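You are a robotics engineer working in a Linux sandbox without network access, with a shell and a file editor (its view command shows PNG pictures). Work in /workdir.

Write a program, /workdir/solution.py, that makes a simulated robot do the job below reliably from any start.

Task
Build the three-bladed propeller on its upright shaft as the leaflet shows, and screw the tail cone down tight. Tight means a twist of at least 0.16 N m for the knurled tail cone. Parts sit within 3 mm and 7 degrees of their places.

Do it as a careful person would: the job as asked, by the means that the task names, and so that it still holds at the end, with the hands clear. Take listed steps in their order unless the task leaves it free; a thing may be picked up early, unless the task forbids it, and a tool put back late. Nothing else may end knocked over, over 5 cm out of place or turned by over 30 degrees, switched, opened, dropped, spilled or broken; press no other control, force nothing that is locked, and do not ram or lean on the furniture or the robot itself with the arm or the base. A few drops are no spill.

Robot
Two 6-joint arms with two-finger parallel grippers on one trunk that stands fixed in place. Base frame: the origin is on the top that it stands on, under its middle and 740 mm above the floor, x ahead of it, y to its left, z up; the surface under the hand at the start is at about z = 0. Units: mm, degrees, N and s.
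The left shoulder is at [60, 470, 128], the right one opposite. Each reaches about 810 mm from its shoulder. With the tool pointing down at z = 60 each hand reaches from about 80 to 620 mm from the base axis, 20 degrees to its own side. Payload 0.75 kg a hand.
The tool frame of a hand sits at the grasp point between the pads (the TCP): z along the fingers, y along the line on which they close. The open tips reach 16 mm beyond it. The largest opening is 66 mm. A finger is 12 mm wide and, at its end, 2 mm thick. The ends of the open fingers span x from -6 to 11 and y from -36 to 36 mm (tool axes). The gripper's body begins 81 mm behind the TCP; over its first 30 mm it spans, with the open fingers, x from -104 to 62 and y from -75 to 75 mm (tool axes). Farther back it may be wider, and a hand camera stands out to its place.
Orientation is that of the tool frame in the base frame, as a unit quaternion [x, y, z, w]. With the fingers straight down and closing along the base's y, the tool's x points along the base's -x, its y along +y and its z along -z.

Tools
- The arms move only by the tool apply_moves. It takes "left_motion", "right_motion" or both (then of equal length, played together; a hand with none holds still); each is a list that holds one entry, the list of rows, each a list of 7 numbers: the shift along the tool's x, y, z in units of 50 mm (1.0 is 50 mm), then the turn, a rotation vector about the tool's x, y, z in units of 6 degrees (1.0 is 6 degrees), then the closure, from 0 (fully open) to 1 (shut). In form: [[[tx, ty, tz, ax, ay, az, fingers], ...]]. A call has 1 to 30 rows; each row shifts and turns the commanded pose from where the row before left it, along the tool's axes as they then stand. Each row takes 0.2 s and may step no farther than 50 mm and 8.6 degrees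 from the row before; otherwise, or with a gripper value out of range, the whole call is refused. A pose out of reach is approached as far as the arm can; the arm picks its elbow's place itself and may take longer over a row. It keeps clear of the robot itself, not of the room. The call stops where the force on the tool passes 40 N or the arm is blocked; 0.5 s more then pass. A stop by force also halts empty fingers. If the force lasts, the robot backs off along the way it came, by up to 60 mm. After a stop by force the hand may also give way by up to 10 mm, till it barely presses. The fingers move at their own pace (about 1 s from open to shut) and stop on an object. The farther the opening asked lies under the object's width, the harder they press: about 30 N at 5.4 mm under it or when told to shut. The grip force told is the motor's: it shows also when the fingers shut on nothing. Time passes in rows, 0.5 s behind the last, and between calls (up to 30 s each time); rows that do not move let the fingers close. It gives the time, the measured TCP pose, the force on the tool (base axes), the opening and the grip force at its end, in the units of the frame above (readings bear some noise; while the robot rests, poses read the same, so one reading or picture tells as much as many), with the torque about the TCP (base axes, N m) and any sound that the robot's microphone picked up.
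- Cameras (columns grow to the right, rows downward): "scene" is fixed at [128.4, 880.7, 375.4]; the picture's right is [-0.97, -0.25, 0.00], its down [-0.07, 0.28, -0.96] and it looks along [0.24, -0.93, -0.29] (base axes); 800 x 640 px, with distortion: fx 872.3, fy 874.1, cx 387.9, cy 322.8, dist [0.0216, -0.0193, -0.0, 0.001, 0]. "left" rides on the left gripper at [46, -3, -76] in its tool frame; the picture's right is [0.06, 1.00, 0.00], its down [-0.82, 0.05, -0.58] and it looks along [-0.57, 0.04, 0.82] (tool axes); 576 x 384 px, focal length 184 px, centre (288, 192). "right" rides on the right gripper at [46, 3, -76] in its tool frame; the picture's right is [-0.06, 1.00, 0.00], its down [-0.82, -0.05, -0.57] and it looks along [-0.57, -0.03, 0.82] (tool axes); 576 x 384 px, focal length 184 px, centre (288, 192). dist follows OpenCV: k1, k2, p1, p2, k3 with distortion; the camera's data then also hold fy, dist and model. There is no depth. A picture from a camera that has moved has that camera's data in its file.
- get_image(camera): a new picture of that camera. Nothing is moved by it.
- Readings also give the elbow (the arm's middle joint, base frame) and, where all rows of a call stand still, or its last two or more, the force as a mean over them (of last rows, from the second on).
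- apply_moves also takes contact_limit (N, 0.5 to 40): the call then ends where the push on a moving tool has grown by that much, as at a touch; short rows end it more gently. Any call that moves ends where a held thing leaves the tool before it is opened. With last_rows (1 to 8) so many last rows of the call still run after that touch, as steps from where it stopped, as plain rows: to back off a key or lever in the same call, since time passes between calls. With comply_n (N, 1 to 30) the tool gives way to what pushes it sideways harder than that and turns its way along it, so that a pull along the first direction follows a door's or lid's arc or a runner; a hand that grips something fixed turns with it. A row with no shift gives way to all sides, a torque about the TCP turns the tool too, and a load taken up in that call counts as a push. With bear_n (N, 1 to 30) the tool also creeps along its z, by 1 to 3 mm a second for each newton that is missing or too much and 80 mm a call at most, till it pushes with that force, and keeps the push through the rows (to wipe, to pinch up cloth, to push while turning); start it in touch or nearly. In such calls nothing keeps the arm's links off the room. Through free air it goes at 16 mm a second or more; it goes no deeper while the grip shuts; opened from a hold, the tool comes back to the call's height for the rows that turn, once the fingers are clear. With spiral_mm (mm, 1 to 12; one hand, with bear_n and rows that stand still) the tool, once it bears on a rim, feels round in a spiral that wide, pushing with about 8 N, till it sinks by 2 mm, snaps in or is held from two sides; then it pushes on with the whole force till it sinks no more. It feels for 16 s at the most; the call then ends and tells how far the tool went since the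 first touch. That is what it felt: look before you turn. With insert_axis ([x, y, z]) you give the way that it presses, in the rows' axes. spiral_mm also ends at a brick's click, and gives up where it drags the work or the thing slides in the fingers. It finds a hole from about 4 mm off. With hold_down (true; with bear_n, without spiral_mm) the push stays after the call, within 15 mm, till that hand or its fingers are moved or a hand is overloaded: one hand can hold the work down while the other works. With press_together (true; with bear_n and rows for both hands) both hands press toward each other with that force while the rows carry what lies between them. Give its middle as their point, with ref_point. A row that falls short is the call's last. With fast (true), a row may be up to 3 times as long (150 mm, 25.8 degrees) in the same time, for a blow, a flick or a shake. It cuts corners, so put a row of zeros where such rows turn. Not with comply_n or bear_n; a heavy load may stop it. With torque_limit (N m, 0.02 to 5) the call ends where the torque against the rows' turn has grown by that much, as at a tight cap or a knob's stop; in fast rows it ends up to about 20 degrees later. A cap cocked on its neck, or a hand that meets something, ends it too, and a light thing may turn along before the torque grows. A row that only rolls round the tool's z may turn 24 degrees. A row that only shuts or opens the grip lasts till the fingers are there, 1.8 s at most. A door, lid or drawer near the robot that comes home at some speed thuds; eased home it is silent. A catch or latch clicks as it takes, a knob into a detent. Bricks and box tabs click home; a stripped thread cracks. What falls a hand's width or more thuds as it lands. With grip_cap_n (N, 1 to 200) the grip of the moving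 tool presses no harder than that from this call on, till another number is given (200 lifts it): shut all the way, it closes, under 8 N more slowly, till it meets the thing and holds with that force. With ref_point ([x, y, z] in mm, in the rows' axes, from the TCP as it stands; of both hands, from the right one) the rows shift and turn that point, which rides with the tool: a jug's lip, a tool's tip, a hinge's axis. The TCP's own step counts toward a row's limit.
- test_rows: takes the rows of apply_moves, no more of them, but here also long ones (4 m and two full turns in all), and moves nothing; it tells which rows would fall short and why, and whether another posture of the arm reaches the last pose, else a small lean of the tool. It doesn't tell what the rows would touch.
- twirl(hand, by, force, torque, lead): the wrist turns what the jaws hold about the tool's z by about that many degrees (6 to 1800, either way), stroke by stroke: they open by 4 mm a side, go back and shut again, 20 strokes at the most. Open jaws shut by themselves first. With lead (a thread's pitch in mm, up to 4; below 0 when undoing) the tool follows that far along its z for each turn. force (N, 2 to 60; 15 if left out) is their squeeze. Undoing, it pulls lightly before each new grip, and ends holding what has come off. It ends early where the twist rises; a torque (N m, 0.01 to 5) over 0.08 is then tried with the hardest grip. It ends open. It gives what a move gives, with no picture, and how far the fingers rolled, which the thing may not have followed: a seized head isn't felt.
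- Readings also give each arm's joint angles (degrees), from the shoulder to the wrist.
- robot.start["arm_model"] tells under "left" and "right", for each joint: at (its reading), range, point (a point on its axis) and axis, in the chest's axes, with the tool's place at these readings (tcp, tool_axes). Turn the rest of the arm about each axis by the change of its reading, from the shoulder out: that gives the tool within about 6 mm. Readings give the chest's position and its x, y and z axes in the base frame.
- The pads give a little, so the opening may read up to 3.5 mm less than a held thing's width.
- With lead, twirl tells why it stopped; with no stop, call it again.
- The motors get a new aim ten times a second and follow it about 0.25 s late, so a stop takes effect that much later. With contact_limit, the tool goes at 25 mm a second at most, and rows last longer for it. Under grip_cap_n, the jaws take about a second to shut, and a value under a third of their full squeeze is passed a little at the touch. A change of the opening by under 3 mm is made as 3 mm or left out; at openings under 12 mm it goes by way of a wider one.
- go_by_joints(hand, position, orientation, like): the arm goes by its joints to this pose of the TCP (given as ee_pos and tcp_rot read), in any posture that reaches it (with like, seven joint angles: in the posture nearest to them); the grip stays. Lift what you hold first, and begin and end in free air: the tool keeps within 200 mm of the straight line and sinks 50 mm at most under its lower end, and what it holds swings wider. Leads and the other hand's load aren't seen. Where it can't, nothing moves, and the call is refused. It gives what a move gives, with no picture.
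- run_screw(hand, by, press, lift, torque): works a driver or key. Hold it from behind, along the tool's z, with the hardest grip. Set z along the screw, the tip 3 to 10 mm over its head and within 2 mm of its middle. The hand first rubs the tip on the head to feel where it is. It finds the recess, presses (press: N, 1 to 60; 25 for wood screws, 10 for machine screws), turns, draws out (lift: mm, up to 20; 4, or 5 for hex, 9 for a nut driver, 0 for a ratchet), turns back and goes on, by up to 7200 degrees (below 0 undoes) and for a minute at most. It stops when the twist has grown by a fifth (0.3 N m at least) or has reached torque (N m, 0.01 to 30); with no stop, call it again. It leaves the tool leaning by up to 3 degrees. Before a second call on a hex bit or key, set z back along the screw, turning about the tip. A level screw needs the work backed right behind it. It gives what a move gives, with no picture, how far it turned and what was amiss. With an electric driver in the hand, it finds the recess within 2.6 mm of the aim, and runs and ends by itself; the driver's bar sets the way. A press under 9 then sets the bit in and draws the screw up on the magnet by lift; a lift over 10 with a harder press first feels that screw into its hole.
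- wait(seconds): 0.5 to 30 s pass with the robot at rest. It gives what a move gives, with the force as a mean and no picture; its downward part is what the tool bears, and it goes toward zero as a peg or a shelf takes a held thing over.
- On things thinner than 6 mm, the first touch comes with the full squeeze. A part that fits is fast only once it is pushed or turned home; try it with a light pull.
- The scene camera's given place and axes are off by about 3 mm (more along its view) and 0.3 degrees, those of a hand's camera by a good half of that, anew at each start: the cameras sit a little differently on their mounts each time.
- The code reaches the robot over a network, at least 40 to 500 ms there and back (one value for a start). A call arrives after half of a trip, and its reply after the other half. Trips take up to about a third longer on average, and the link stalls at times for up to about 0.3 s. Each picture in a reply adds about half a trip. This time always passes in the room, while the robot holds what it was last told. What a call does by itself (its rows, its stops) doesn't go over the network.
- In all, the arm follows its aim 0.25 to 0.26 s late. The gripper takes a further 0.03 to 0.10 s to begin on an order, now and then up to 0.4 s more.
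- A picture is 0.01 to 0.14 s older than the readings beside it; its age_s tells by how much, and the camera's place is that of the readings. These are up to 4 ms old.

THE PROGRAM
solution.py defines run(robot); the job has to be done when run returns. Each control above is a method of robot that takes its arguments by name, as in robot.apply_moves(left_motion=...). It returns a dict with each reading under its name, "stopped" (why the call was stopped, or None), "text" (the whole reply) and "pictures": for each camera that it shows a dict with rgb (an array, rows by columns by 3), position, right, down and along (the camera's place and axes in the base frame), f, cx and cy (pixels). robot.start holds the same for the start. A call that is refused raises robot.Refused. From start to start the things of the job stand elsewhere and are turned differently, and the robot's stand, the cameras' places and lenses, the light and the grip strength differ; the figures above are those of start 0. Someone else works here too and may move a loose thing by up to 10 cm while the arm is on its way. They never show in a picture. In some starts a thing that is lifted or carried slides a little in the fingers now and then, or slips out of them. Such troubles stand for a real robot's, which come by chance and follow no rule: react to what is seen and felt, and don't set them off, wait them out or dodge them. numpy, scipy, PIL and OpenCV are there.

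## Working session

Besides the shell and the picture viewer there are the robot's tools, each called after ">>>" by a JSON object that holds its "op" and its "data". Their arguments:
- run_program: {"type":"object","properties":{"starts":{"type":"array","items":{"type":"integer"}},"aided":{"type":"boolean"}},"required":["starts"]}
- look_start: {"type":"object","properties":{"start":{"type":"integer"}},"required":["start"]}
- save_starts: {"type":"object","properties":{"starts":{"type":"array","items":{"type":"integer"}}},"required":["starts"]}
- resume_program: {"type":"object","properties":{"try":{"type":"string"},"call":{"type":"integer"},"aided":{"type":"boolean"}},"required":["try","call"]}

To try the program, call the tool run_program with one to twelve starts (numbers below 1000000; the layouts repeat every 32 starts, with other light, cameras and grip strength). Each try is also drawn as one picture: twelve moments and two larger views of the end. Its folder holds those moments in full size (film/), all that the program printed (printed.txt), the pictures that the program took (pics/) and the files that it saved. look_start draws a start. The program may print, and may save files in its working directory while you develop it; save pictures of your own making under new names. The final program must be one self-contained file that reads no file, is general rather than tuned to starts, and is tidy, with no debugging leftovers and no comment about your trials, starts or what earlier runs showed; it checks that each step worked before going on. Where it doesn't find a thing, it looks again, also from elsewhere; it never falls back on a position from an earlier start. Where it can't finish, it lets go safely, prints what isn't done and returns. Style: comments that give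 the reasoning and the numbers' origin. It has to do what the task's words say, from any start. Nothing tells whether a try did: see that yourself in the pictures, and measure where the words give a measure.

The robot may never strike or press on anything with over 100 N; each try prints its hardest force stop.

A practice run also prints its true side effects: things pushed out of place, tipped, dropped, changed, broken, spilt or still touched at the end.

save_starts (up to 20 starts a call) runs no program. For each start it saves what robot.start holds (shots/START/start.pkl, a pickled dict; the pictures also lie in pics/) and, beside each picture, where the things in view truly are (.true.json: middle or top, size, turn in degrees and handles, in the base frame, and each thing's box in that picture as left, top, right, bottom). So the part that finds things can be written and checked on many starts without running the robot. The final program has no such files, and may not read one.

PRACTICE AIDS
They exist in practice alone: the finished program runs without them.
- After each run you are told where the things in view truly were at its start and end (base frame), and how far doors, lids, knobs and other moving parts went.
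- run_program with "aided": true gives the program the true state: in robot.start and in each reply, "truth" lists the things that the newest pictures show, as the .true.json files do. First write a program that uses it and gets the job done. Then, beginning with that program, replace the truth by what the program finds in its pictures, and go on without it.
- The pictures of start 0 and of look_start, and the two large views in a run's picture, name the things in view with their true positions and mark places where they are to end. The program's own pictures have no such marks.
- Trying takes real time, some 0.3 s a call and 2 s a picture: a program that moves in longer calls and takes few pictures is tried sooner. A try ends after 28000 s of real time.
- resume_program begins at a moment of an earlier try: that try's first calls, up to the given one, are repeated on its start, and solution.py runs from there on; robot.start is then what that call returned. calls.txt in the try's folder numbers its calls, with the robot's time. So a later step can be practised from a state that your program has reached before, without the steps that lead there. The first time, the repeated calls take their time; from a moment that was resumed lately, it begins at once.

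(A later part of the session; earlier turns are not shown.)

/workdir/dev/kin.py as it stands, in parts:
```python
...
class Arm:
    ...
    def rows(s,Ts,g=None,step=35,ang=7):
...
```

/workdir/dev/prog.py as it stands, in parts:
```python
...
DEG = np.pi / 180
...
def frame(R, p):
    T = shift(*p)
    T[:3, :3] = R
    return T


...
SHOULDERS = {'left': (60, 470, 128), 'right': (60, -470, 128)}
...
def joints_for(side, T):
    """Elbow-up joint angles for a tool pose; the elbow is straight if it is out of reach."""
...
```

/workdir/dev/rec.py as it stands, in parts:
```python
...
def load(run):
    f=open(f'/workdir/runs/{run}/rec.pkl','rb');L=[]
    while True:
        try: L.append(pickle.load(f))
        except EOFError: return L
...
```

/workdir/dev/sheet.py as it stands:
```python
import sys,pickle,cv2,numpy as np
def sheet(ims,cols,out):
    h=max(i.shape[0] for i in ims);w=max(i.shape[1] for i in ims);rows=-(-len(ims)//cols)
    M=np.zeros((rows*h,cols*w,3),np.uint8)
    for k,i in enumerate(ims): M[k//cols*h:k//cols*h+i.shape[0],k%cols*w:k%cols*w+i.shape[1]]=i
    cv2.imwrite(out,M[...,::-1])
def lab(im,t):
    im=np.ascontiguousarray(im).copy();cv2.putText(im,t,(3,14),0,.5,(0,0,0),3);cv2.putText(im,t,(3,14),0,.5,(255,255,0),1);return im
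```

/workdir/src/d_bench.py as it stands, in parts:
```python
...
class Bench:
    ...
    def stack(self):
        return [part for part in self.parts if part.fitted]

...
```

```bash
cd /workdir && sed -n '/PLAN washer/,/stack \[/p' runs/022_start0/log.txt | grep gauge | cut -c1-100; echo; for s in 0 1 4 7 24 29; do echo "== $s"; grep on_stack runs/022_start$s/log.txt | awk '{k=$4; if(k=="dowelled"||k=="toothed"){sc=$6}else{sc=$5}; printf "%s%s ", substr(k,1,1), sc}' | cut -c1-600; echo; done; echo; grep -h on_stack runs/022_start{1,4,7,24,29}/log.txt | awk '{k=$4; sc=(k=="dowelled"||k=="toothed")?$6:$5; if (sc>0.45) print}' | cut -d' ' -f4- | sort | uniq | awk 'NR%1==0' | head -60
```

```text
[78 140s] gauge 0.66 [ 2.   0.  14.5] [0. 0. 0.]
[80 140s] gauge 0.68 [ 4.3 -0.  13.3] [ 0.2 11.  -0.1]
[84 140s] gauge 0.67 [ 2.9  0.1 16.6] [ 0.2  1.1 -0. ]
[93 166s] gauge 0.66 [ 2.1  0.1 18.5] [ 0.2 -3.6 -0. ]
[102 179s] gauge 0.68 [ 1.7  0.1 19.3] [ 0.2 -6.9  0. ]
[111 192s] gauge 0.68 [ 1.2  0.1 20.2] [  0.2 -10.2   0. ]
[116 197s] gauge 0.76 [ 1.6  0.1 19.2] [ 0.1 -9.6  0.1]
[118 197s] gauge 0.68 [ 2.9  0.1 17.4] [  0.2 -10.3   0.1]
[121 197s] gauge 0.72 [ 2.9  0.  16.8] [-0.  -7.5  0.1]
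[124 197s] gauge 0.69 [ 2.6  0.1 16.9] [ 0.  -7.1  0.1]

== 0
b0.75 w0.79 d0.66 v0.23 v0.15 v0.72 v0.22 v0.17 v0.71 v0.21 v0.16 v0.73 v0.22 v0.17 v0.71 v0.22 v0.15 v0.71 v0.21 v0.16 v0.72 v0.20 v0.15 v0.72 v0.19 v0.15 v0.72 v0.23 v0.15 v0.71 v0.23 v0.16 v0.72 v0.23 v0.11 v0.73 v0.22 v0.14 v0.70 v0.21 v0.13 v0.70 v0.22 v0.14 v0.71 v0.22 v0.14 v0.72 v0.22 v0.15 v0.71 v0.22 v0.16 v0.72 v0.18 v0.12 v0.72 

== 1
b0.75 w0.82 d0.17 d0.61 v0.70 v0.23 v0.17 v0.68 v0.69 v0.17 v0.75 v0.65 v0.22 v0.76 v0.65 v0.23 v0.76 v0.65 v0.24 v0.77 v0.67 v0.24 v0.76 v0.66 v0.24 v0.75 v0.66 v0.23 v0.76 v0.66 v0.24 v0.76 v0.65 v0.23 v0.74 v0.66 v0.19 v0.74 v0.65 v0.20 v0.74 v0.65 v0.22 v0.74 v0.66 v0.21 v0.74 v0.64 v0.20 v0.74 v0.65 v0.18 v0.74 v0.65 v0.19 

== 4
b0.71 w0.75 d0.66 v0.73 v0.23 v0.13 v0.74 v0.21 v0.12 v0.73 v0.20 v0.12 v0.74 v0.70 v0.20 v0.72 v0.71 v0.71 t0.57 c0.11 c0.15 c0.16 c0.18 c0.18 c0.18 c0.18 c0.12 c0.11 c0.11 

== 7
b0.75 w0.83 d0.68 v0.25 v0.74 v0.25 v0.24 v0.70 v0.21 v0.74 v0.69 v0.20 v0.66 v0.71 v0.75 t0.60 

== 24
b0.70 w0.80 d0.18 d0.17 d0.19 d0.16 d0.18 d0.18 d0.18 d0.17 d0.16 d0.18 d0.18 d0.18 d0.16 

== 29
b0.69 w0.84 d0.17 d0.63 v0.74 v0.20 v0.14 v0.72 v0.18 v0.68 v0.75 v0.65 v0.74 t0.65 


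bearing 0.69 [ 0.3 -0.4  1.1 -1.2  0.7 -0. ]
bearing 0.70 [-0.1 -0.4  1.3 -0.7  0.6  0.1]
bearing 0.71 [ 0.3 -0.8  0.8 -2.4 -0.7  1. ]
bearing 0.75 [ 0.2 -0.2  1.3 -0.  -0.3 -0. ]
bearing 0.75 [-0.1 -0.3  0.8 -1.3 -0.   0.1]
dowelled half 0.61 [ 0.5 -0.2  1.3 -0.1 -1.9  0.9]
dowelled half 0.63 [ 0.1 -0.2  1.3 -0.7 -0.4 -0. ]
dowelled half 0.66 [0.2 0.5 1.6 2.3 0.6 0.3]
dowelled half 0.68 [ 0.3  0.2  1.4  0.9 -0.2  0. ]
toothed half 0.57 [  0.1  -0.1   1.    0.3   1.5 -37.7]
toothed half 0.60 [-0.5 -0.2  1.1  0.5  1.3 -1.7]
toothed half 0.65 [ 0.3  0.   1.4  0.7  0.1 38.4]
vane 0.64 [-0.1  0.4  1.   0.4  4.5  2.5]
vane 0.65 [ 0.  -0.2  0.7  0.   3.7  0.9]
vane 0.65 [ 0.2  0.1  0.7 -0.5  3.8  2.3]
vane 0.65 [ 0.2  0.1  0.7 -0.6  3.7  2.4]
vane 0.65 [ 0.2  0.2  0.6 -0.5  3.6  2.6]
vane 0.65 [ 0.2 -0.   0.6 -0.4  3.6  2.2]
vane 0.65 [-0.   0.4  0.7  0.3  4.2  2.7]
vane 0.65 [-0.1  0.4  0.9  0.   4.3  2.7]
vane 0.65 [-0.2  0.4  1.   0.5  4.4  2.2]
vane 0.65 [0.  0.3 0.9 0.3 4.4 2.4]
vane 0.66 [ 0.   0.   1.1  3.3 -1.1  1.4]
vane 0.66 [ 0.2  0.   0.8 -0.7  3.6  2.6]
vane 0.66 [ 0.2  0.1  0.6 -0.4  3.7  2.6]
vane 0.66 [ 0.3  0.1  0.6 -0.5  3.7  2.6]
vane 0.66 [-0.   0.5  0.5  0.1  4.1  2.5]
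vane 0.66 [0.  0.4 0.6 0.3 4.2 2.2]
vane 0.67 [ 0.1 -0.   0.7 -0.5  3.6  2.5]
vane 0.68 [ 0.1 -0.   0.6 -1.6 -3.5 -2. ]
vane 0.68 [ 0.6  0.1  1.3  3.5 -0.9 -2.3]
vane 0.69 [-0.  -0.1  1.2 -0.9  4.   1.9]
vane 0.69 [0.1 0.1 0.5 0.5 3.7 0.2]
vane 0.70 [ 0.5 -0.   0.3  4.4 -1.8 -1.3]
vane 0.70 [-0.1  0.2  0.5 -0.8  4.   2.3]
vane 0.70 [-0.1 -0.3  0.9 -0.5  4.3  0.8]
vane 0.71 [-0.   0.7  0.7 -2.4 -2.5  3. ]
vane 0.71 [-0.1  0.5  1.7 -0.9  4.4  2.7]
vane 0.71 [-0.1 -0.6  0.4 -0.5  3.6  1.2]
vane 0.72 [ 0.3  0.9  0.5  2.4 -2.1 -1.2]
vane 0.72 [-0.2 -0.3  0.7  3.7 -1.7  1. ]
vane 0.73 [ 0.3  0.2  0.9  5.4 -0.8 -0.3]
vane 0.73 [ 0.4  0.2  0.7  4.9 -0.9 -0.4]
vane 0.74 [ 0.2  0.2  0.9  5.3 -0.9 -0.3]
vane 0.74 [ 0.3  0.   2.1 -1.9  4.6  0.4]
vane 0.74 [ 0.3 -0.4  0.9 -2.9 -2.1 -2.7]
vane 0.74 [ 0.4  0.1  0.9  3.7 -0.8 -0.9]
vane 0.74 [ 0.4  0.1  1.   3.8 -0.7 -1.1]
vane 0.74 [ 0.5  0.1  0.8  3.8 -0.8 -1.1]
vane 0.74 [ 0.5  0.1  0.9  3.7 -0.9 -0.9]
vane 0.74 [ 0.6  0.1  0.7  3.5 -0.8 -1.4]
vane 0.74 [ 0.7  0.2  0.7  3.5 -0.8 -1.1]
vane 0.74 [ 0.8  0.1  0.4  3.3 -0.7 -1.3]
vane 0.74 [ 0.8  0.1  0.6  3.7 -0.8 -1.3]
vane 0.74 [-0.   0.2  0.5  3.5 -0.2  1. ]
vane 0.74 [-0.6 -0.2  1.   4.5 -1.2  1. ]
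vane 0.75 [ 0.1 -0.3  0.9 -2.4 -1.8 -0.3]
vane 0.75 [ 0.3 -0.   0.6  2.9 -2.3  0.5]
vane 0.75 [ 0.5  0.   0.5  3.4 -0.5 -1.9]
vane 0.75 [ 0.6  0.1  0.5  3.5 -0.4 -1.5]
```

```bash
cd /workdir && grep -v "gauge\|CHECK\|miss\|on_stack" runs/022_start1/log.txt | cut -c1-130 | awk '/TROUBLE no way/{n++} n<2' | tail -42; echo; grep -v "CHECK\|on_stack" runs/022_start24/log.txt | cut -c1-130 | awk '/PLAN washer/{p=1} /TROUBLE no dow/{n++} p&&n<1' | grep -v "^\[[0-9]* [0-9]*s\]     "
```

```text
[185 258s]     cone 0.76 [445.3 -64.7  30.2] tilt 104.2 xhead -134.6 zhead 51
[185 258s] === PLAN dowelled half left cost 0.4 at [347. 251.  13.] lean 1 grip 0
[190 258s] sight dowelled half 1.06 [347.5 251.5  12.6] tilt 1.4 xhead 168.4 zhead -136
[198 378s] grip left 0 -> 25.75 33.0
[200 378s] picked True lean 2 grip 1
[200 378s] start_on
[223 407s] hub -0.1 -> -90.1
[223 407s] stack [('dowe', True)]
[223 407s] === PLAN vane right cost 1.7 at [ 341. -115.   31.] lean 4 grip 0
[228 407s] sight vane 1.13 [ 341.3 -116.3   31.8] tilt 4.3 xhead -90.1 zhead -99
[235 454s] grip right 0 -> 7.75 32.9
[237 454s] picked True lean 3 grip 2
[237 454s] start_on
[242 454s] hub -1.4 -> -90.6
[246 454s] hub -0.0 -> -90.6
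[260 477s] hub 2.5 -> -88.1
[260 477s] stack [('vane', True)]
[260 477s] === PLAN vane right cost 7.7 at [ 197. -183.   11.] lean 35 grip 14
[265 477s] sight vane 1.09 [ 196.8 -183.    10.6] tilt 46.3 xhead 77.1 zhead 165
[273 526s] grip right 0 -> 7.75 33.0
[275 526s] picked True lean 32 grip 10
[275 526s] start_on
[284 526s] hub 0.1 -> -88.0
[292 561s] settle False [ 0.2 -0.3 -0.9 -2.1  1.2 -0.1]
[293 561s] hub 1.1 -> -86.9
[301 577s] settle False [ 0.3 -0.  -1.1 -2.8  1.5  0. ]
[302 577s] hub -1.0 -> -87.9
[310 593s] settle False [-0.1 -0.1 -0.3 -1.6  0.8  0.2]
[311 593s] hub 0.4 -> -87.6
[324 615s] travel right [-0.04  1.96 -5.   -0.24  2.49  0.01]
[325 615s] hub -1.6 -> -89.2
[325 615s] stack [('vane', True), ('vane', True)]
[334 615s] sight vane 1.16 [ 446.2 -120.3   22.4] tilt 18.7 xhead -89.9 zhead -26
[334 615s] TROUBLE no way to take the vane
[334 615s] RECOVER vane 0
[343 615s] hub -0.3 -> -89.5
[343 615s] stack [('vane', True), ('vane', True)]
[368 615s] stock board [318.  26.] leaflet [  0.01 515.47]
[368 615s]     toothed half 1.15 [431.  111.   12.5] tilt 0.6 xhead -109.0 zhead -22
[368 615s]     vane 1.05 [ 446.2 -120.    22.3] tilt 17.4 xhead -90.1 zhead -27
[368 615s]     cone 0.77 [445.2 -64.6  30.1] tilt 104.0 xhead -133.7 zhead 50
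[376 615s] sight vane 1.15 [ 446.2 -120.3   22.4] tilt 18.7 xhead -90.0 zhead -26

[147 249s] === PLAN washer left cost 0.2 at [273. 235.  20.] lean 1 grip 0
[151 249s] sight washer 1.12 [273.2 235.1  19.9] tilt 0.9 xhead 179.9 zhead 78
[158 290s] grip left 0 -> 15.25 33.1
[160 290s] gauge 0.67 [ 1.8  0.  13.8] [0. 0. 0.]
[160 290s] picked True lean 1 grip 6
[160 290s] start_on
[162 290s] gauge 0.66 [ 1.3  0.1 15.4] [-0.2 -6.3  0. ]
[171 290s] gauge 0.67 [ 1.2  0.1 15.6] [-0.1 -9.9 -0. ]
[171 290s] miss [ 0.8 -0.6 53.8  2.4  3.3  0.1]
[179 329s] settle False [-0.9  1.3 -0.6 -1.8 -1.   0.1]
[180 329s] gauge 0.67 [ 0.9  0.1 15.9] [ -0.2 -12.8  -0.1]
[180 329s] miss [ 1.2 -1.9 54.7  3.2  3.7  0.2]
[188 343s] settle False [-0.1  0.2 -0.5 -2.1 -1.2 -0.4]
[189 343s] gauge 0.70 [ 1.6  0.1 15.2] [-0.2 -8.6 -0.1]
[189 343s] miss [ 1.1 -1.3 56.  -0.  -2.2  0.3]
[197 358s] settle False [-0.1 -0.5  0.2  0.3  0.1 -0.1]
[198 358s] gauge 0.67 [ 1.4  0.2 15.2] [-0.3 -8.  -0.1]
[198 358s] miss [ 1.  -0.4 54.5 -0.7 -0.6  0.1]
[199 359s] miss [ 0.4 -0.6 52.7 -1.  -0.8 -0. ]
[200 361s] miss [ 0.3 -0.4 49.1 -0.6 -0.5  0.1]
[201 362s] miss [-0.3  0.1 44.7  0.  -0.2  0.1]
[202 363s] miss [-0.7  0.5 38.4  0.6  0.1 -0. ]
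[203 363s] gauge 0.69 [ 1.4  0.2 14.7] [-0.1 -6.9 -0. ]
[203 363s] miss [ 0.  -0.7 39.1  0.3 -0.8  0.1]
[205 363s] gauge 0.55 [-2.3  0.4 10.8] [-0.1 -7.5  0. ]
[205 363s] miss [-1.1 -0.1 18.6 -1.1 -0.7  0.1]
[208 363s] gauge 0.56 [-3.1  0.4 10. ] [-0.4 -8.8 -0.1]
[208 363s] miss [-1.3 -0.1 18.1 -0.9  0.5  0.4]
[211 363s] TROUBLE the washer has slipped
[211 363s] RECOVER washer 0
[223 363s] stack [('wash', True)]
[223 363s] === PLAN dowelled half left cost 0.0 at [363. 160.  18.] lean 1 grip 0
[227 363s] sight dowelled half 1.02 [363.3 159.7  18.5] tilt 0.6 xhead 29.9 zhead -169
[234 416s] grip left 0 -> 25.6 32.8
[236 416s] gauge 0.57 [ 2.4  0.2 19.8] [0. 0. 0.]
[236 416s] picked True lean 1 grip 1
[236 416s] start_on
[238 416s] gauge 0.58 [ 3.2  0.3 18.8] [-0.4 -0.8  0.2]
[247 439s] settle False [-0.3 -4.2 -1.4 -2.1 -4.2 58.2]
[248 439s] gauge 0.60 [ 2.9  0.3 19.3] [-0.6 -0.  -0.3]
[248 439s] miss [ -0.1   4.   51.4   1.4   3.6 -57.7]
[256 454s] settle False [-8.3 -0.9 -6.9 -5.1 -3.3 57.9]
[257 454s] gauge 0.56 [ 2.9  0.2 19.3] [-0.3 -0.1 -0.2]
[257 454s] miss [  8.7   0.4  57.3   5.3   3.2 -57.9]
[265 468s] settle False [-8.9 -5.5 -4.5 -6.7 -3.4 57.8]
[266 468s] gauge 0.58 [ 3.   0.1 19.1] [ 0.2 -1.7 -0.3]
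[266 468s] miss [  9.3   4.2  55.3   8.1   4.4 -57.5]
[274 482s] settle False [-8.6 -2.2 -6.7 -7.1 -4.1 57.6]
[275 482s] gauge 0.56 [ 3.   0.1 19. ] [ 0.  -1.7 -0.3]
[275 482s] miss [  9.    1.2  56.9   6.9   4.3 -57.6]
[276 485s] miss [  7.9   2.2  54.2   7.3   4.1 -57.9]
[277 486s] miss [  8.4   2.   51.1   7.6   4.  -57.9]
[278 487s] miss [  8.8   2.4  49.9   7.9   4.  -57.9]
[279 489s] miss [ 10.    2.6  47.    8.5   3.6 -58.1]
[280 490s] miss [ 10.    2.4  46.9   8.5   3.5 -58.3]
[281 491s] miss [ 10.    2.3  47.    8.8   3.3 -58.3]
[282 491s] gauge 0.58 [ 3.1  0.  18.7] [ 0.4 -1.8 -0.1]
[282 491s] miss [ 10.3   0.8  47.1   9.1   3.3 -58.4]
[294 521s] settle False [ -0.5  -5.7 -10.4  -3.   -6.   59.1]
[295 521s] gauge 0.59 [ 2.8  0.2 19.3] [-0.3 -0.5 -0.1]
[295 521s] miss [  0.2   4.8  60.3   1.6   5.5 -59.1]
[303 535s] settle False [-9.8 -3.  -2.6 -7.2 -3.8 58.5]
[304 535s] gauge 0.57 [ 2.9  0.2 19.3] [-0.2 -0.1 -0.1]
[304 535s] miss [ 10.1   1.8  53.6   6.9   3.5 -58.5]
[312 550s] settle False [-11.3  -7.   -6.   -7.2  -3.9  58. ]
[313 550s] gauge 0.57 [ 3.1  0.1 19. ] [ 0.  -1.6 -0.4]
[313 550s] miss [ 11.8   5.5  56.9   8.3   5.  -57.6]
[321 564s] settle False [-10.8  -6.6  -4.4  -8.3  -5.2  58.4]
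[322 564s] gauge 0.56 [ 3.   0.1 19. ] [ 0.3 -1.6 -0.4]
[322 564s] miss [ 11.1   5.5  54.7   8.6   5.1 -58.2]
[323 566s] miss [ 11.5   6.6  53.8   8.7   4.8 -58.4]
[324 568s] miss [ 11.3   6.3  51.6   9.3   4.5 -58.4]
[325 569s] miss [ 11.2   6.4  47.9   9.7   4.4 -58.6]
[326 570s] miss [ 11.2   6.1  48.   10.1   4.1 -58.1]
[327 572s] miss [ 11.4   5.5  47.9  10.3   3.8 -58.2]
[328 573s] miss [ 11.7   4.7  47.3  10.7   3.2 -58.3]
[328 573s] SPIRAL
[329 589s] STOP stopped in row 3 (left hand): it sank and bears again, or is held from two sides; the commanded pose is now the me
[330 589s] gauge 0.64 [-1.1  0.7 15.7] [ -3.4 -25.6   0.8]
[330 589s] miss [ 16.9   0.5  45.   23.7  21.7 -56.1]
[341 604s] settle False [-14.2  -6.2 -13.3 -29.  -28.5  55.1]
[342 604s] gauge 0.64 [-1.1  0.9 15.5] [ -4.5 -26.4   0.8]
[342 604s] miss [ 14.3   6.1  69.5  28.3  29.7 -54.6]
[350 618s] settle False [ -9.6  -7.9 -27.1 -26.3 -30.   55.6]
[351 618s] gauge 0.64 [-0.6  0.8 15.6] [ -4.1 -23.2   0.3]
[351 618s] miss [  9.8   6.8  77.2  24.6  27.3 -55.7]
[359 633s] settle False [ -9.9  -9.2 -11.1 -24.3 -29.   55.7]
[360 633s] gauge 0.63 [ 0.1  0.9 15.9] [ -4.7 -17.3   1. ]
[360 633s] miss [ 10.2   7.2  61.1  20.1  24.7 -57.2]
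[368 647s] settle False [-13.7  -9.   -4.6 -23.4 -23.8  54.8]
[369 647s] gauge 0.64 [ 1.  1. 14.] [ -5.4 -12.8   1.8]
[369 647s] miss [ 14.    6.3  56.   19.8  20.8 -56.3]
[370 649s] miss [ 14.2   8.   48.4  20.1  20.6 -56.5]
[371 650s] miss [ 14.    8.5  48.9  20.5  20.3 -56.5]
[372 651s] miss [ 14.    8.7  49.   20.8  19.5 -56.4]
[373 653s] miss [ 13.9   8.6  49.   21.   19.4 -56.1]
[374 654s] miss [ 13.9   8.6  49.   21.2  18.7 -56.3]
[375 655s] miss [ 13.8   8.8  48.9  21.6  18.3 -56.1]
[375 655s] SPIRAL
[376 662s] STOP stopped in row 3 (left hand): it sank and bears again, or is held from two sides; the commanded pose is now the me
[377 662s] gauge 0.42 [2.9 1.3 8.5] [-10.2  12.2   1. ]
[377 662s] miss [ 11.9   9.9  43.4   3.1   2.9 -59.4]
[383 662s] gauge 0.53 [4.3 3.2 6.4] [-18.5  16.4   2.8]
[383 662s] miss [-2.6 -0.3 50.   2.5  9.3 -1.1]
[391 688s] settle False [-0.4  0.5 -1.  -2.4 -1.4 -0.3]
[392 688s] gauge 0.54 [4.3 3.4 6.5] [-19.7  16.8   2.7]
[392 688s] miss [-0.3 -0.7 51.   2.9  2.7  0.7]
[400 702s] settle False [ 0.4  0.1  1.  -2.  -1.2 -0.1]
[401 702s] gauge 0.54 [4.3 3.5 6.4] [-19.8  16.5   2.4]
[401 702s] miss [-0.9 -0.5 49.   2.   1.1  0.4]
[409 716s] settle False [-0.1  0.2 -1.8 -0.6 -0.2 -0.1]
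[410 716s] gauge 0.55 [4.4 3.5 6.2] [-19.9  16.5   2.4]
[410 716s] miss [-0.3 -0.6 52.1  0.8  0.4  0.2]
[411 718s] miss [ 0.5  0.5 52.5  0.9  0.4  0.2]
[412 719s] miss [ 0.4  1.2 51.5  0.9  0.4  0.3]
[413 721s] miss [ 0.3  1.2 47.3  1.5  0.6  0.3]
[414 722s] miss [ 0.1  1.9 41.6  2.3  0.9  0.3]
[415 723s] miss [ 0.3  1.  40.4  2.   0.8  0.4]
[416 724s] miss [ 0.3  1.7 33.5  2.8  1.1  0.4]
[417 724s] gauge 0.55 [4.2 3.3 6.5] [-19.   16.3   2.7]
[417 724s] miss [ 0.3  0.8 32.9  2.4  0.4  0.1]
[419 724s] TROUBLE the dowelled half has slipped
[419 724s] RECOVER dowelled half 0
[430 724s] hub 4.9 -> -85.1
[430 724s] stack []
[455 724s] stock board [323.  30.] leaflet [  0.01 524.55]
```

```bash
cd /workdir/dev && cat > calls.py <<'E'
import sys,rec,numpy as np
np.set_printoptions(precision=1,suppress=True,linewidth=200)
run,a,b=sys.argv[1],int(sys.argv[2]),int(sys.argv[3]);base=int(sys.argv[4]) if len(sys.argv)>4 else 0
L=rec.load(run)
for n in range(a,b+1):
    name,k,r=L[n-base]
    if name=='get_image': print(n,'img');continue
    s='left' if 'left_motion' in k else 'right';rows=np.array(k[s+'_motion'][0])
    print(n,s[0],len(rows),'d',(rows[:,:6].sum(0)*[50,50,50,6,6,6]),'q',np.array(r[s+'_joint angles'])[[0,1,3,4,5,6]],'p',np.array(r[s+'_ee_pos']),'F',np.array(r[s+'_wrist_force']),'w',r[s+'_grip_width'],r['text'].split('time_s')[0][:150].strip())
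E
python3 calls.py 022_start24 233 243
```

```text
233 img
234 l 3 d [0. 0. 0. 0. 0. 0.] q [ 45.2  23.4  95.    0.8  62.7 100.4] p [364.1 160.6  37.7] F [-1.4  2.   3. ] w 51.2 
235 l 8 d [  0.4   0.3 -30.4   0.   -0.    0.2] q [ 45.1  21.7  92.9   0.9  67.5 100.3] p [362.6 162.3  60.5] F [-3.6  2.4 -3.4] w 51.2 
236 img
237 l 12 d [130.4 -44.9 -83.5   1.   -0.    0.6] q [ 58.9  33.3  55.    0.2  92.4 113.8] p [324.1  31.2 155. ] F [-0.8  2.5  0.5] w 51.2 
238 img
239 l 27 d [   1.2    2.9   13.    -0.2   -1.5 -120.1] q [ 59.1  33.4  55.9   0.1  91.5 174.8] p [322.9  30.5 150.1] F [-4.6  7.5 -1.6] w 51.2 
240 l 5 d [-2.5 -0.1  5.7  0.  -1.2  1.5] q [ 59.1  34.5  55.8  -0.4  92.4 174.1] p [322.9  33.5 140.4] F [-7.7 12.1 -6.6] w 51.2 
241 l 5 d [-1.4  2.   0.6 -0.7 -0.9 -2. ] q [ 58.9  34.5  55.3   0.6  93.4 175.2] p [320.8  34.2 143. ] F [-10.8  17.5  -6.6] w 51.2 
242 l 5 d [-0.2  2.   1.2 -0.7 -0.5  0. ] q [ 58.9  35.1  54.8   1.1  94.1 175.2] p [318.8  34.  140.8] F [-10.1  18.1  -7.5] w 51.2 
243 l 5 d [ 0.1 -1.6  0.2  0.3 -0.4 -0.1] q [ 58.7  35.2  53.9   1.   94.6 175.2] p [321.6  33.9 143.8] F [ 2.6 -2.4  3.4] w 51.2 
```

```bash
cd /workdir/dev && python3 - <<'E'
import glob,cv2
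from sheet import sheet
F=[f'../runs/022_start24/v/{n:04d}_gauge.jpg' for n in (160,171,203,205,208)]+sorted(glob.glob('../runs/022_start24/v/04[23]*stack.jpg'))[:3]
sheet([cv2.imread(f)[...,::-1] for f in F],4,'/workdir/pics/v.png')
E
grep -v "gauge\|CHECK\|miss \|on_stack vane" ../runs/022_start4/log.txt | cut -c1-130 | awk '/PLAN toothed/{p=1} /TROUBLE the fingers/{n++} p&&n<3' | grep -v "^\[[0-9]* [0-9]*s\]     "
```

```text
[326 482s] === PLAN toothed half left cost 1.0 at [398.  90.  13.] lean 20 grip 20
[333 482s] sight toothed half 1.12 [398.8  90.   13.2] tilt 1.6 xhead 11.7 zhead -141
[344 529s] settle False [ 1.1 -0.4  0.8 -0.3 -0.4  0.1]
[350 537s] settle False [-0.1 -0.2  1.1 -0.3 -0.1  0.1]
[351 538s] grip left 0 -> 25.85 24.9
[353 538s] picked True lean 19 grip 20
[353 538s] start_on
[360 538s] hub 0.3 -> -90.2
[367 560s] hub -0.9 -> -91.1
[370 564s] hub -0.0 -> -91.1
[378 564s] hub -0.2 -> -91.3
[378 564s] on_stack toothed half 0.57 [  0.1  -0.1   1.    0.3   1.5 -37.7]
[378 564s] stack [('toot', True)]
[378 564s] === PLAN cone right cost 13.0 at [ 376. -180.   32.] lean 29 grip 80
[385 564s] sight cone 0.84 [ 375.7 -180.3   30.6] tilt 104.1 xhead -93.2 zhead 90
[392 610s] grip right 0 -> 15.3 24.6
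[394 610s] picked True lean 27 grip 82
[394 610s] set_down [210.  50.  12.] tilt 0.0 xhead 0.0 zhead 0
[402 628s] === PLAN cone right cost 0.8 at [220.  47.  12.] lean 0 grip 0
[404 637s] travel right [-1.26  1.16  1.23 -0.62 -1.15 -3.42]
[405 637s] sight cone 0.52 [208.3  52.2  12.2] tilt 0.0 xhead -0.0 zhead -131
[414 652s] settle False [-14.3   2.4   0.   -2.   -4.4   0.1]
[420 661s] settle False [-13.6   3.2   0.4  -1.5  -4.7  -0.2]
[426 669s] settle False [-12.3   2.5   0.9  -1.3  -4.7  -0.1]
[427 670s] grip right 0 -> 0.0 19.5
[427 670s] TROUBLE the fingers missed the cone
[427 670s] RECOVER cone 0
[433 682s] travel right [-2.57  0.96 -0.72  0.45 -1.39 -3.03]
[438 682s] hub -1.6 -> -92.9
[438 682s] on_stack cone 0.11 [-0.1 -0.  -0.9 -0.5  0.7  0.5]
[438 682s] stack []
[445 701s] travel right [-1.97  0.53  0.38 -0.92  0.56 -2.62]
[451 708s] travel right [-0.76  3.52 -2.84  0.86  0.34 -0.85]
[463 708s] stock board [276. -76.] leaflet [ -0.01 488.38]
[463 708s] === PLAN cone right cost 3.0 at [205.  35.  12.] lean 2 grip 0
[465 732s] travel right [-2.   -0.98  3.32 -0.95 -1.54 -1.87]
[470 732s] sight cone 0.48 [204.9  34.9  12.4] tilt 0.1 xhead -0.0 zhead -120
[473 732s] locate right False play [0. 0. 0. 0. 0. 0.]
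[479 752s] settle False [-13.2   2.3   0.7  -1.8  -4.3  -0.5]
[480 752s] locate right False play [0. 0. 0. 0. 0. 0.]
[485 761s] settle False [-13.5   3.1   0.1  -1.7  -4.9  -0.3]
[491 769s] settle False [-14.2   3.3   0.6  -1.7  -4.4  -0.4]
[492 771s] grip right 0 -> 0.0 13.7
[492 771s] TROUBLE the fingers missed the cone
[492 771s] RECOVER cone 1
[498 783s] travel right [-2.32  0.66 -1.19  0.25 -0.98 -2.74]
[502 787s] travel right [-2.08  0.09  1.05 -0.16 -0.94 -2.54]
[503 787s] hub 0.6 -> -92.3
[503 787s] on_stack cone 0.15 [ 3.4 -0.3 -2.8 -0.2 -8.5  1.3]
[503 787s] stack []
[504 795s] travel right [-1.3   3.21 -3.21  0.98 -0.14 -1.72]
[510 802s] travel right [-1.93  1.54 -0.46 -0.95  0.67 -2.58]
[512 805s] travel right [-1.3   2.5  -1.72 -1.07 -0.05 -2.02]
[514 807s] travel right [-1.3   3.04 -2.24  0.95 -0.53 -1.57]
[516 809s] travel right [-0.92  3.06 -3.16  1.2   0.37 -1.33]
[528 809s] stock board [276. -76.] leaflet [ -0.01 488.38]
[528 809s] === PLAN cone right cost 7.0 at [196.  24.  12.] lean 3 grip 0
[530 835s] travel right [-2.18 -0.82  3.21 -0.77 -2.03 -2.08]
[535 835s] sight cone 0.46 [196.2  24.7  12.2] tilt 0.1 xhead 0.0 zhead -79
[544 854s] settle False [-11.7   2.3   0.7  -1.7  -4.5  -0.5]
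[550 863s] settle False [-12.    2.8   1.6  -1.7  -4.8  -0.4]
[556 871s] settle False [-12.6   2.6   0.3  -1.7  -4.6  -0.4]
[557 873s] grip right 0 -> 0.0 17.6
```

View /workdir/pics/v.png

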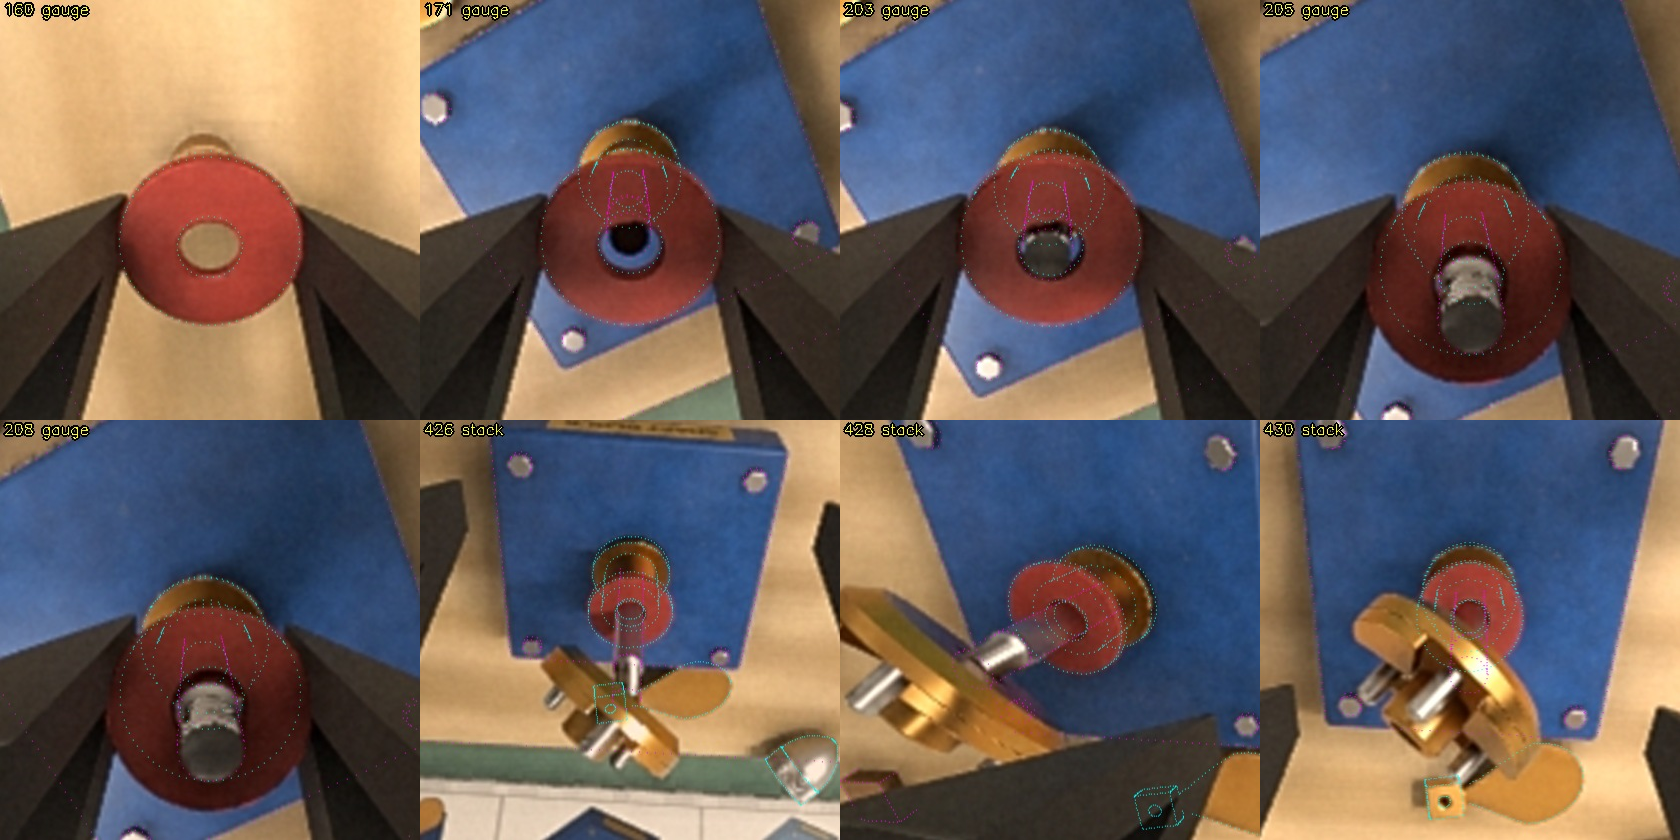

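```bash
cd /workdir/dev && python3 calls.py 022_start4 395 416 | cut -c1-330; python3 - <<'E'
import rec,collections,re,glob
C=collections.Counter()
for r in glob.glob('../runs/022_*'):
    for n,(name,k,x) in enumerate(rec.load(r.split('/')[-1])):
        if name=='apply_moves':
            t=re.sub(r'[\d.]+','#',x['text'].split('time_s')[0].strip())[:230]
            C[t]+=1
for t,c in C.most_common(): print(c,t)
E
```

```text
395 r 25 d [ 128.1  212.7 -196.9   33.4  -44.6  123.2] q [ 91.3  58.9  42.8 -55.6 102.  107.2] p [209.1  51.7  71.9] F [  1.5 -12.9  -0.2] w 30.6 
396 img
397 r 10 d [30.3 -0.6 16.2  0.6  0.2  0. ] q [ 91.4  61.7  44.2 -54.5 100.3 110.9] p [207.5  49.   35.8] F [-0.1 -1.4  0.1] w 30.6 
398 r 6 d [ 5.4  0.1  1.9  0.   0.1 -0. ] q [ 91.4  62.1  44.1 -54.5 100.4 111.2] p [207.4  48.5  32.9] F [  1.1 -20.    1.3] w 30.6 
399 r 1 d [-3.3 -0.1  0.8  0.1 -0.2  0.1] q [ 91.4  62.1  44.  -54.5 100.4 111.2] p [207.5  48.6  33. ] F [ 0.2 -2.5 -0.1] w 30.6 
400 r 3 d [0. 0. 0. 0. 0. 0.] q [ 91.4  62.1  44.  -54.7 100.4 111.2] p [207.8  48.7  33.4] F [ 0.5 -1.6 -0.5] w 44.5 
401 r 3 d [0. 0. 0. 0. 0. 0.] q [ 91.4  62.1  44.2 -54.8 100.4 111.4] p [208.   48.4  33.2] F [  0.4 -14.3   0.5] w 65.6 
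402 r 9 d [ -1.5  -0.6 -44.8   0.   -0.3   0.2] q [ 92.6  63.   40.  -54.8 103.2 109.5] p [195.5  53.6  45.1] F [  1.8 -24.1   2.6] w 65.6 
403 r 30 d [ -65.7  -26.6   26.1  -33.8   -5.1 -201.1] q [  74.    41.2   55.7   -6.5   84.  -111.1] p [229.3  40.3  79.7] F [-3.1 -9.8  0.6] w 65.6 
404 r 6 d [ -2.1  -0.9  19.5   1.5  -4.6 -20.1] q [  72.2   43.4   56.5   -1.5   82.8 -133.6] p [228.9  38.4  54.2] F [-2.  -5.3 -0.1] w 65.6 
405 img
406 r 3 d [0. 0. 0. 0. 0. 0.] q [  72.1   43.4   56.3   -1.5   82.9 -133.6] p [229.1  38.4  55. ] F [ -5.7 -16.8  -1.8] w 44.5 
407 r 8 d [ -8.2 -12.   15.2   1.3  -0.5 -18.2] q [  73.3   44.3   57.2   -1.1   80.2 -150.8] p [218.9  46.3  41.4] F [-0.8 -2.5  1.9] w 44.5 
408 img
409 r 7 d [ 1.  -1.2 19.4  0.5  0.5  0.3] q [  73.2   44.9   59.4   -1.    76.6 -150.8] p [220.2  47.4  24.5] F [-2.4 -9.4  3.6] w 44.9 
410 r 5 d [ 0.4  1.  -0.   2.  -1.1 -0.1] q [  72.5   44.7   59.7    1.1   76.1 -151.7] p [219.9  48.1  25.1] F [-1.  -3.1  6.9] w 45.2 
411 r 5 d [-0.2  0.  -0.2  1.1 -0.6  0. ] q [  72.    44.7   59.6    2.2   76.3 -152.5] p [219.9  47.8  25.6] F [ -4.3 -14.3   1.1] w 44.9 
412 r 5 d [-0.1 -0.2 -0.4  0.7 -0.4  0. ] q [  71.7   44.6   59.7    3.2   76.2 -152.6] p [220.1  47.9  26.2] F [0.8 0.6 7.9] w 44.9 
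413 r 5 d [ 0.1  0.3 -0.   0.5 -0.2 -0. ] q [  71.5   44.6   59.7    3.7   76.3 -153.1] p [220.1  47.8  26.4] F [0.6 1.7 8.5] w 44.9 
414 r 5 d [-0.1 -0.1 -0.1  0.2 -0.2  0. ] q [  71.3   44.6   59.7    4.1   76.2 -153.2] p [220.3  47.8  26.5] F [ 4.9 12.7 12.5] w 44.9 
415 img
416 r 5 d [ 0.2  0.5 -0.4 -0.1 -0.2  0.2] q [  71.3   44.6   59.7    4.1   76.7 -153.4] p [219.9  46.6  26.6] F [ -5.2 -15.9   2.6] w 44.5 
3182 
```

```bash
cd /workdir/dev && cat > aims.py <<'E'
import sys,rec
from dbg import *
np.set_printoptions(precision=1)
def chain(run):
    L=rec.load(run);aim={}
    pose=lambda r,s:frame(Rotation.from_quat(r[s+'_tcp_rot']).as_matrix(),r[s+'_ee_pos'])
    for s in SHOULDERS: aim[s]=pose(L[0][2],s)
    t=0
    for n,(name,k,r) in enumerate(L):
        if name!='apply_moves': continue
        s='left' if 'left_motion' in k else 'right';Q=[]
        for row in np.array(k[s+'_motion'][0]):
            aim[s]=aim[s]@frame(Rotation.from_rotvec(row[3:6]*6*DEG).as_matrix(),row[:3]*50);Q.append(joints_for(s,aim[s]))
        if r['stopped']: aim[s]=pose(r,s)
        yield n,s,np.array(Q),joints_for(s,pose(r,s))-joints_for(s,aim[s]),r,r['time_s']-t
        t=r['time_s']
if __name__=='__main__':
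    for n,s,Q,e,r,dt in chain(sys.argv[1]):
        if int(sys.argv[2])<=n<=int(sys.argv[3]): print(n,s[0],len(Q),f'{dt:.1f}s','err',e,'min',Q.min(0),'max',Q.max(0),[k for k in r if k not in('text','stopped') and not k.startswith(('left','right','chest','time'))],r['text'][:60] if not r['text'].startswith('time') else '')
E
python3 aims.py 022_start4 390 408; python3 - <<'E'
import rec
L=rec.load('022_start4');print(L[403][2]['text']);print(L[0][2]['arm_model']['right'])
E
```

```text
390 r 5 1.6s err [ 0.1  0.3 -0.7  0.   0.6 -0.3] min [ 48.1  40.6  69.   -9.6  96.8 -43.7] max [ 48.1  41.2  69.1  -9.4  96.8 -43.5] ['pictures'] 
392 r 3 1.6s err [ 0.1  0.2 -0.6  0.1  0.4 -0.4] min [ 48.1  41.2  69.1  -9.4  96.8 -43.7] max [ 48.1  41.2  69.1  -9.4  96.8 -43.7] ['pictures'] 
393 r 8 2.3s err [ 0.1  0.5 -0.9  0.2  0.6 -0.1] min [ 48.1  37.8  66.5  -9.6  97.8 -44.5] max [ 48.1  39.4  68.4  -9.5 101.2 -44. ] ['pictures'] 
395 r 25 6.2s err [-0.2 -0.1 -0.1 -0.4 -0.2 -0.6] min [ 50.   24.2  42.8 -55.5 101.4 -37.8] max [ 91.6  59.3  67.8 -11.8 102.2 108. ] ['pictures'] 
397 r 10 3.0s err [-0.2  0.1 -0.2 -0.3 -0.2 -0.3] min [ 91.4  59.3  44.1 -55.1 100.4 108.5] max [ 91.6  62.   44.4 -54.  101.3 111.4] ['pictures'] 
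398 r 6 1.8s err [-0.3 -0.2 -0.1 -0.4  0.1 -0.4] min [ 91.6  62.2  44.1 -54.1 100.3 111.6] max [ 91.7  62.6  44.3 -53.9 100.3 111.8] ['pictures'] 
399 r 1 0.8s err [-0.1  0.2 -0.4 -0.3  0.  -0.3] min [ 91.5  61.9  44.4 -54.3 100.4 111.6] max [ 91.5  61.9  44.4 -54.3 100.4 111.6] ['pictures'] 
400 r 3 1.4s err [-0.1  0.1 -0.3 -0.4 -0.  -0.4] min [ 91.5  61.9  44.4 -54.3 100.4 111.6] max [ 91.5  61.9  44.4 -54.3 100.4 111.6] ['pictures'] 
401 r 3 1.4s err [-0.1  0.2 -0.3 -0.5  0.  -0.3] min [ 91.5  61.9  44.4 -54.3 100.4 111.6] max [ 91.5  61.9  44.4 -54.3 100.4 111.6] ['pictures'] 
402 r 9 1.2s err [-2.4 -3.5  9.1  0.3 -5.2  3.3] min [ 92.2  62.8  30.7 -55.4 101.8 106.1] max [ 95.   66.8  42.5 -54.5 108.6 110.9] ['pictures'] 
403 r 30 6.9s err [-2.1 -0.6  2.6 -0.8 -2.5 -2. ] min [  76.1   38.2   39.9  -53.    86.5 -109.2] max [ 92.9  60.6  53.2  -5.6 103.4 100.8] ['pictures'] 
404 r 6 1.7s err [-2.3  0.2  2.2 -0.6 -2.1 -2.4] min [  74.3   42.4   53.7   -4.    84.7 -131.3] max [  75.5   43.6   54.6   -0.6   85.9 -116.5] ['pictures'] 
406 r 3 2.5s err [-2.3  0.1  2.1 -0.6 -2.  -2.4] min [  74.4   43.2   54.3   -0.9   84.9 -131.1] max [  74.4   43.2   54.3   -0.9   84.9 -131.1] ['pictures'] 
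407 r 8 2.3s err [-2.4  0.2  1.6 -0.6 -2.  -2.6] min [  73.6   38.5   55.5   -1.    82.  -148.2] max [  75.8   44.5   55.6   -0.4   83.4 -135. ] ['pictures'] 
time_s: 635.4
left_ee_pos: [446.1, 403.7, 229.8]
left_tcp_rot: [0.0, 1.0, -0.011, 0.002]
left_wrist_force: [0.8, 0.5, 0.2]
left_torque: [-0.02, -0.02, -0.01]
left_grip_width: 65.6
left_grasp_force: 0.0
left_joint angles: [9.1, 6.0, 0.0, 82.2, 1.2, 91.4, 9.1]
left_elbow: [149.0, 455.9, 419.9]
right_ee_pos: [229.3, 40.3, 79.7]
right_tcp_rot: [0.997, 0.051, 0.05, 0.025]
right_wrist_force: [-3.1, -9.8, 0.6]
right_torque: [0.08, -0.1, 0.01]
right_grip_width: 65.6
right_grasp_force: 0.0
right_joint angles: [74.0, 41.2, 0.0, 55.7, -6.5, 84.0, -111.1]
right_elbow: [126.9, -237.1, 313.8]
right joints allow a turn about the tool's z of: [280.0, -60.0]
chest position: [-0.2, -0.1, 128.1]
chest axes: [[1.0, 0.0, 0.0], [0.0, 1.0, 0.0], [0.0, 0.0, 1.0]]
{'at': [60.97, 24.8, 0.0, 44.13, 0.05, 111.89, 60.81], 'range': [[-175.0, 175.0], [-104.0, 70.0], [0.0, 0.0], [2.0, 178.0], [-175.0, 175.0], [-105.0, 126.0], [-175.0, 175.0]], 'point': [[60.0, -470.0, -48.0], [60.0, -470.0, 0.0], [60.0, -470.0, 0.0], [147.3, -312.7, 247.4], [237.9, -149.5, 319.3], [283.2, -68.0, 355.3], [282.4, -69.2, 250.5]], 'axis': [[0.0, 0.0, 1.0], [-0.8743, 0.4853, 0.0], [0.0, 0.0, 0.0], [-0.8743, 0.4853, 0.0], [0.4529, 0.8159, 0.3596], [-0.8745, 0.4851, 0.0008], [-0.0076, -0.0121, -0.9999]], 'slides': [False, False, False, False, False, False, False], 'tcp': [281.7, -70.4, 155.5], 'tool_axes': [[-1.0, -0.0022, 0.0069], [-0.0023, 0.9999, -0.0121], [-0.0068, -0.0121, -0.9999]]}
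```

```bash
cd /workdir/dev && python3 - <<'E'
from aims import *
for st in (0,1,4,7,24,29):
    k=0;prev=False
    for n,s,Q,e,r,dt in chain(f'022_start{st}'):
        big=(abs(e)>[1.2,2.6,1.8,1.5,1.5,2.5]).any()
        if (big and not prev) or dt<len(Q)*.2+.3:
            k+=1
            if k<6: print(st,n,s[0],len(Q),f'{dt:.1f}s','err',e,'end',Q[-1],'min',Q.min(0)[1:3],'max',Q.max(0)[[0,1,4]],r['stopped'] and 'STOP')
        prev=big
    print(st,'count',k)
E
python3 aims.py 022_start1 320 334 | cut -c1-150
```

```text
0 count 0
1 321 r 3 2.0s err [ 0.  -2.2  5.1 -0.1 -2.5  0.1] end [  61.9   57.8   11.4    0.1  109.8 -149.2] min [57.8 11.4] max [ 61.9  57.8 109.8] None
1 324 r 9 3.2s err [-0.1  1.9 -4.4 -0.2  2.2 -0.1] end [  62.    55.8   15.6   -0.1  107.8 -149. ] min [35.9 15.3] max [ 62.1  56.2 108. ] None
1 382 l 8 3.0s err [-0.1 -0.3  1.9  0.7 -0.8 -0.2] end [ -66.1   48.5   27.8   -1.5  103.3 -124.7] min [20.2 27.5] max [-66.1  48.9 103.5] None
1 415 r 8 3.0s err [-0.1  1.2 -2.5  0.6  1.5  0.1] end [ 38.2  53.3  27.6   0.5  98.7 100. ] min [22.9 27.3] max [40.8 53.7 98.9] None
1 630 r 8 3.3s err [-0.   1.8 -2.5  0.3  1.5  0.1] end [ 38.2  53.7  26.9   0.5  99.  100.2] min [23.1 26.6] max [40.7 54.1 99.2] None
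1 count 5
4 132 l 15 3.6s err [-0.2  0.4  1.9  0.4 -1.   0.4] end [ -68.7   56.9   11.4   -0.4  108.  -150.8] min [50.3 11.4] max [-68.7  58.2 108.2] None
4 136 l 9 2.6s err [-0.3  1.7 -3.3  0.3  1.8 -0.1] end [ -68.7   55.5   15.2   -0.3  106.  -150.4] min [34.9 14.9] max [-68.6  55.9 106.2] None
4 402 r 9 1.2s err [-2.4 -3.5  9.1  0.3 -5.2  3.3] end [ 94.9  66.4  31.  -55.2 108.4 106.2] min [62.8 30.7] max [ 95.   66.8 108.6] None
4 429 r 1 0.8s err [-2.1  0.4  0.8 -0.6 -1.3 -2.6] end [  72.5   44.6   58.3    4.5   78.1 -152.1] min [44.6 58.3] max [72.5 44.6 78.1] None
4 465 r 27 6.0s err [-3.   0.   2.3 -0.8 -2.3 -2.9] end [ 82.8  21.9  88.1  -1.6  73.5 -52. ] min [-21.8  84.5] max [82.9 22.3 92. ] None
4 count 24
7 358 l 11 3.1s err [-0.3 -0.2  1.3  1.5 -0.8 -1.4] end [-65.9   7.  103.7  31.6  44.7 -57.5] min [  5.6 103.4] max [-65.9   8.7  44.9] None
7 486 l 30 2.7s err [0. 0. 0. 0. 0. 0.] end [-56.4  26.   72.9  -0.   82.4 150. ] min [26.  72.9] max [-56.4  26.   82.4] STOP
7 496 l 30 1.4s err [0. 0. 0. 0. 0. 0.] end [-56.4  26.7  72.6  -0.4  82.8 -60.1] min [26.7 72.6] max [-56.4  26.7  82.8] STOP
7 count 3
24 45 l 30 3.9s err [ -0.2   0.6  -2.4   0.    2.2 277.4] end [ -58.9   33.7   55.2   -0.6   92.  -103.6] min [33.2 52.2] max [-58.9  34.4  94.8] None
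24 53 l 5 1.0s err [  1.8  -0.1  -1.4  -5.1  -0.3 276.9] end [ -59.8   38.8   46.6    1.   100.8 -103.1] min [38.8 46.6] max [-59.8  39.2 101. ] None
24 94 l 6 1.1s err [  2.7  15.  -32.8  -8.7  23.6 -81.1] end [-63.2  38.5  47.8  10.5  99.  143.1] min [31.6 47.8] max [-62.   38.5  99.2] None
24 95 l 5 1.0s err [  3.4   0.9  -3.1  -9.5   2.3 -85.7] end [-63.5  54.3  17.2  10.4 120.8 148.1] min [54.3 17.2] max [-63.5  54.7 120.8] None
24 100 l 5 0.9s err [  3.2   2.   -9.   -8.5   5.2 -84.9] end [-63.6  51.6  24.1   9.6 117.2 147.2] min [50.2 24.1] max [-63.6  51.6 117.2] None
24 count 16
29 609 r 30 2.8s err [0. 0. 0. 0. 0. 0.] end [ 59.2  35.3  57.5  -1.8  89.4 150. ] min [35.3 57.5] max [59.2 35.3 89.4] STOP
29 619 r 30 1.1s err [0. 0. 0. 0. 0. 0.] end [ 59.2  34.4  59.   -1.6  87.7 -60.1] min [34.4 59. ] max [59.2 34.4 87.7] STOP
29 count 2
320 r 12 3.2s err [-0.  -1.1  1.5 -0.1 -0.7 -0. ] min [  61.8   50.7   11.4    0.1   94.3 -149.2] max [  61.9   58.6   34.3    0.2  110.  -149. ] ['pi
321 r 3 2.0s err [ 0.  -2.2  5.1 -0.1 -2.5  0.1] min [  61.9   57.8   11.4    0.1  109.8 -149.2] max [  61.9   57.8   11.4    0.1  109.8 -149.2] ['pic
322 r 9 2.7s err [-0.1  0.5  0.6  0.3 -0.4 -0.2] min [  52.2   35.1   20.     0.1   91.4 -158.6] max [  60.7   50.6   51.7    0.2  105.6 -150.3] ['pic
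324 r 9 3.2s err [-0.1  1.9 -4.4 -0.2  2.2 -0.1] min [  53.3   35.9   15.3   -0.2   93.6 -157.5] max [  62.1   56.2   47.     0.2  108.  -148.9] ['pic
326 r 30 8.3s err [ 0.2  1.5 -0.2 -0.   0.2 -0.2] min [  52.3   24.1   18.5   -0.2   78.5 -142.4] max [ 61.4  52.   70.4   0.4 105.8  48.3] ['pictures
327 r 17 4.2s err [-0.  -0.2  0.2  0.4 -0.1 -0.4] min [47.9 16.4 72.2  0.4 65.3 54.9] max [ 52.   23.3  95.5   0.7  77.5 140.2] ['pictures'] 
329 r 9 3.3s err [ 0.1 -0.7  0.6  0.1 -0.2 -0.1] min [ 45.3  18.6  51.5   0.5  67.6 137.4] max [ 47.5  44.9  89.9   0.6  82.9 139.6] ['pictures'] 
331 r 7 2.7s err [ 0.  -0.4  0.5  0.3 -0.3 -0.1] min [ 45.   19.   61.1   0.5  74.  137.2] max [ 45.2  36.3  84.9   0.5  80.2 137.4] ['pictures'] 
333 r 6 2.6s err [ 0.  -0.5  0.4  0.4 -0.1 -0.1] min [ 39.2  25.   71.8   0.4  74.4 131.3] max [ 42.9  33.2  80.    0.5  74.5 135.2] ['pictures'] 
```

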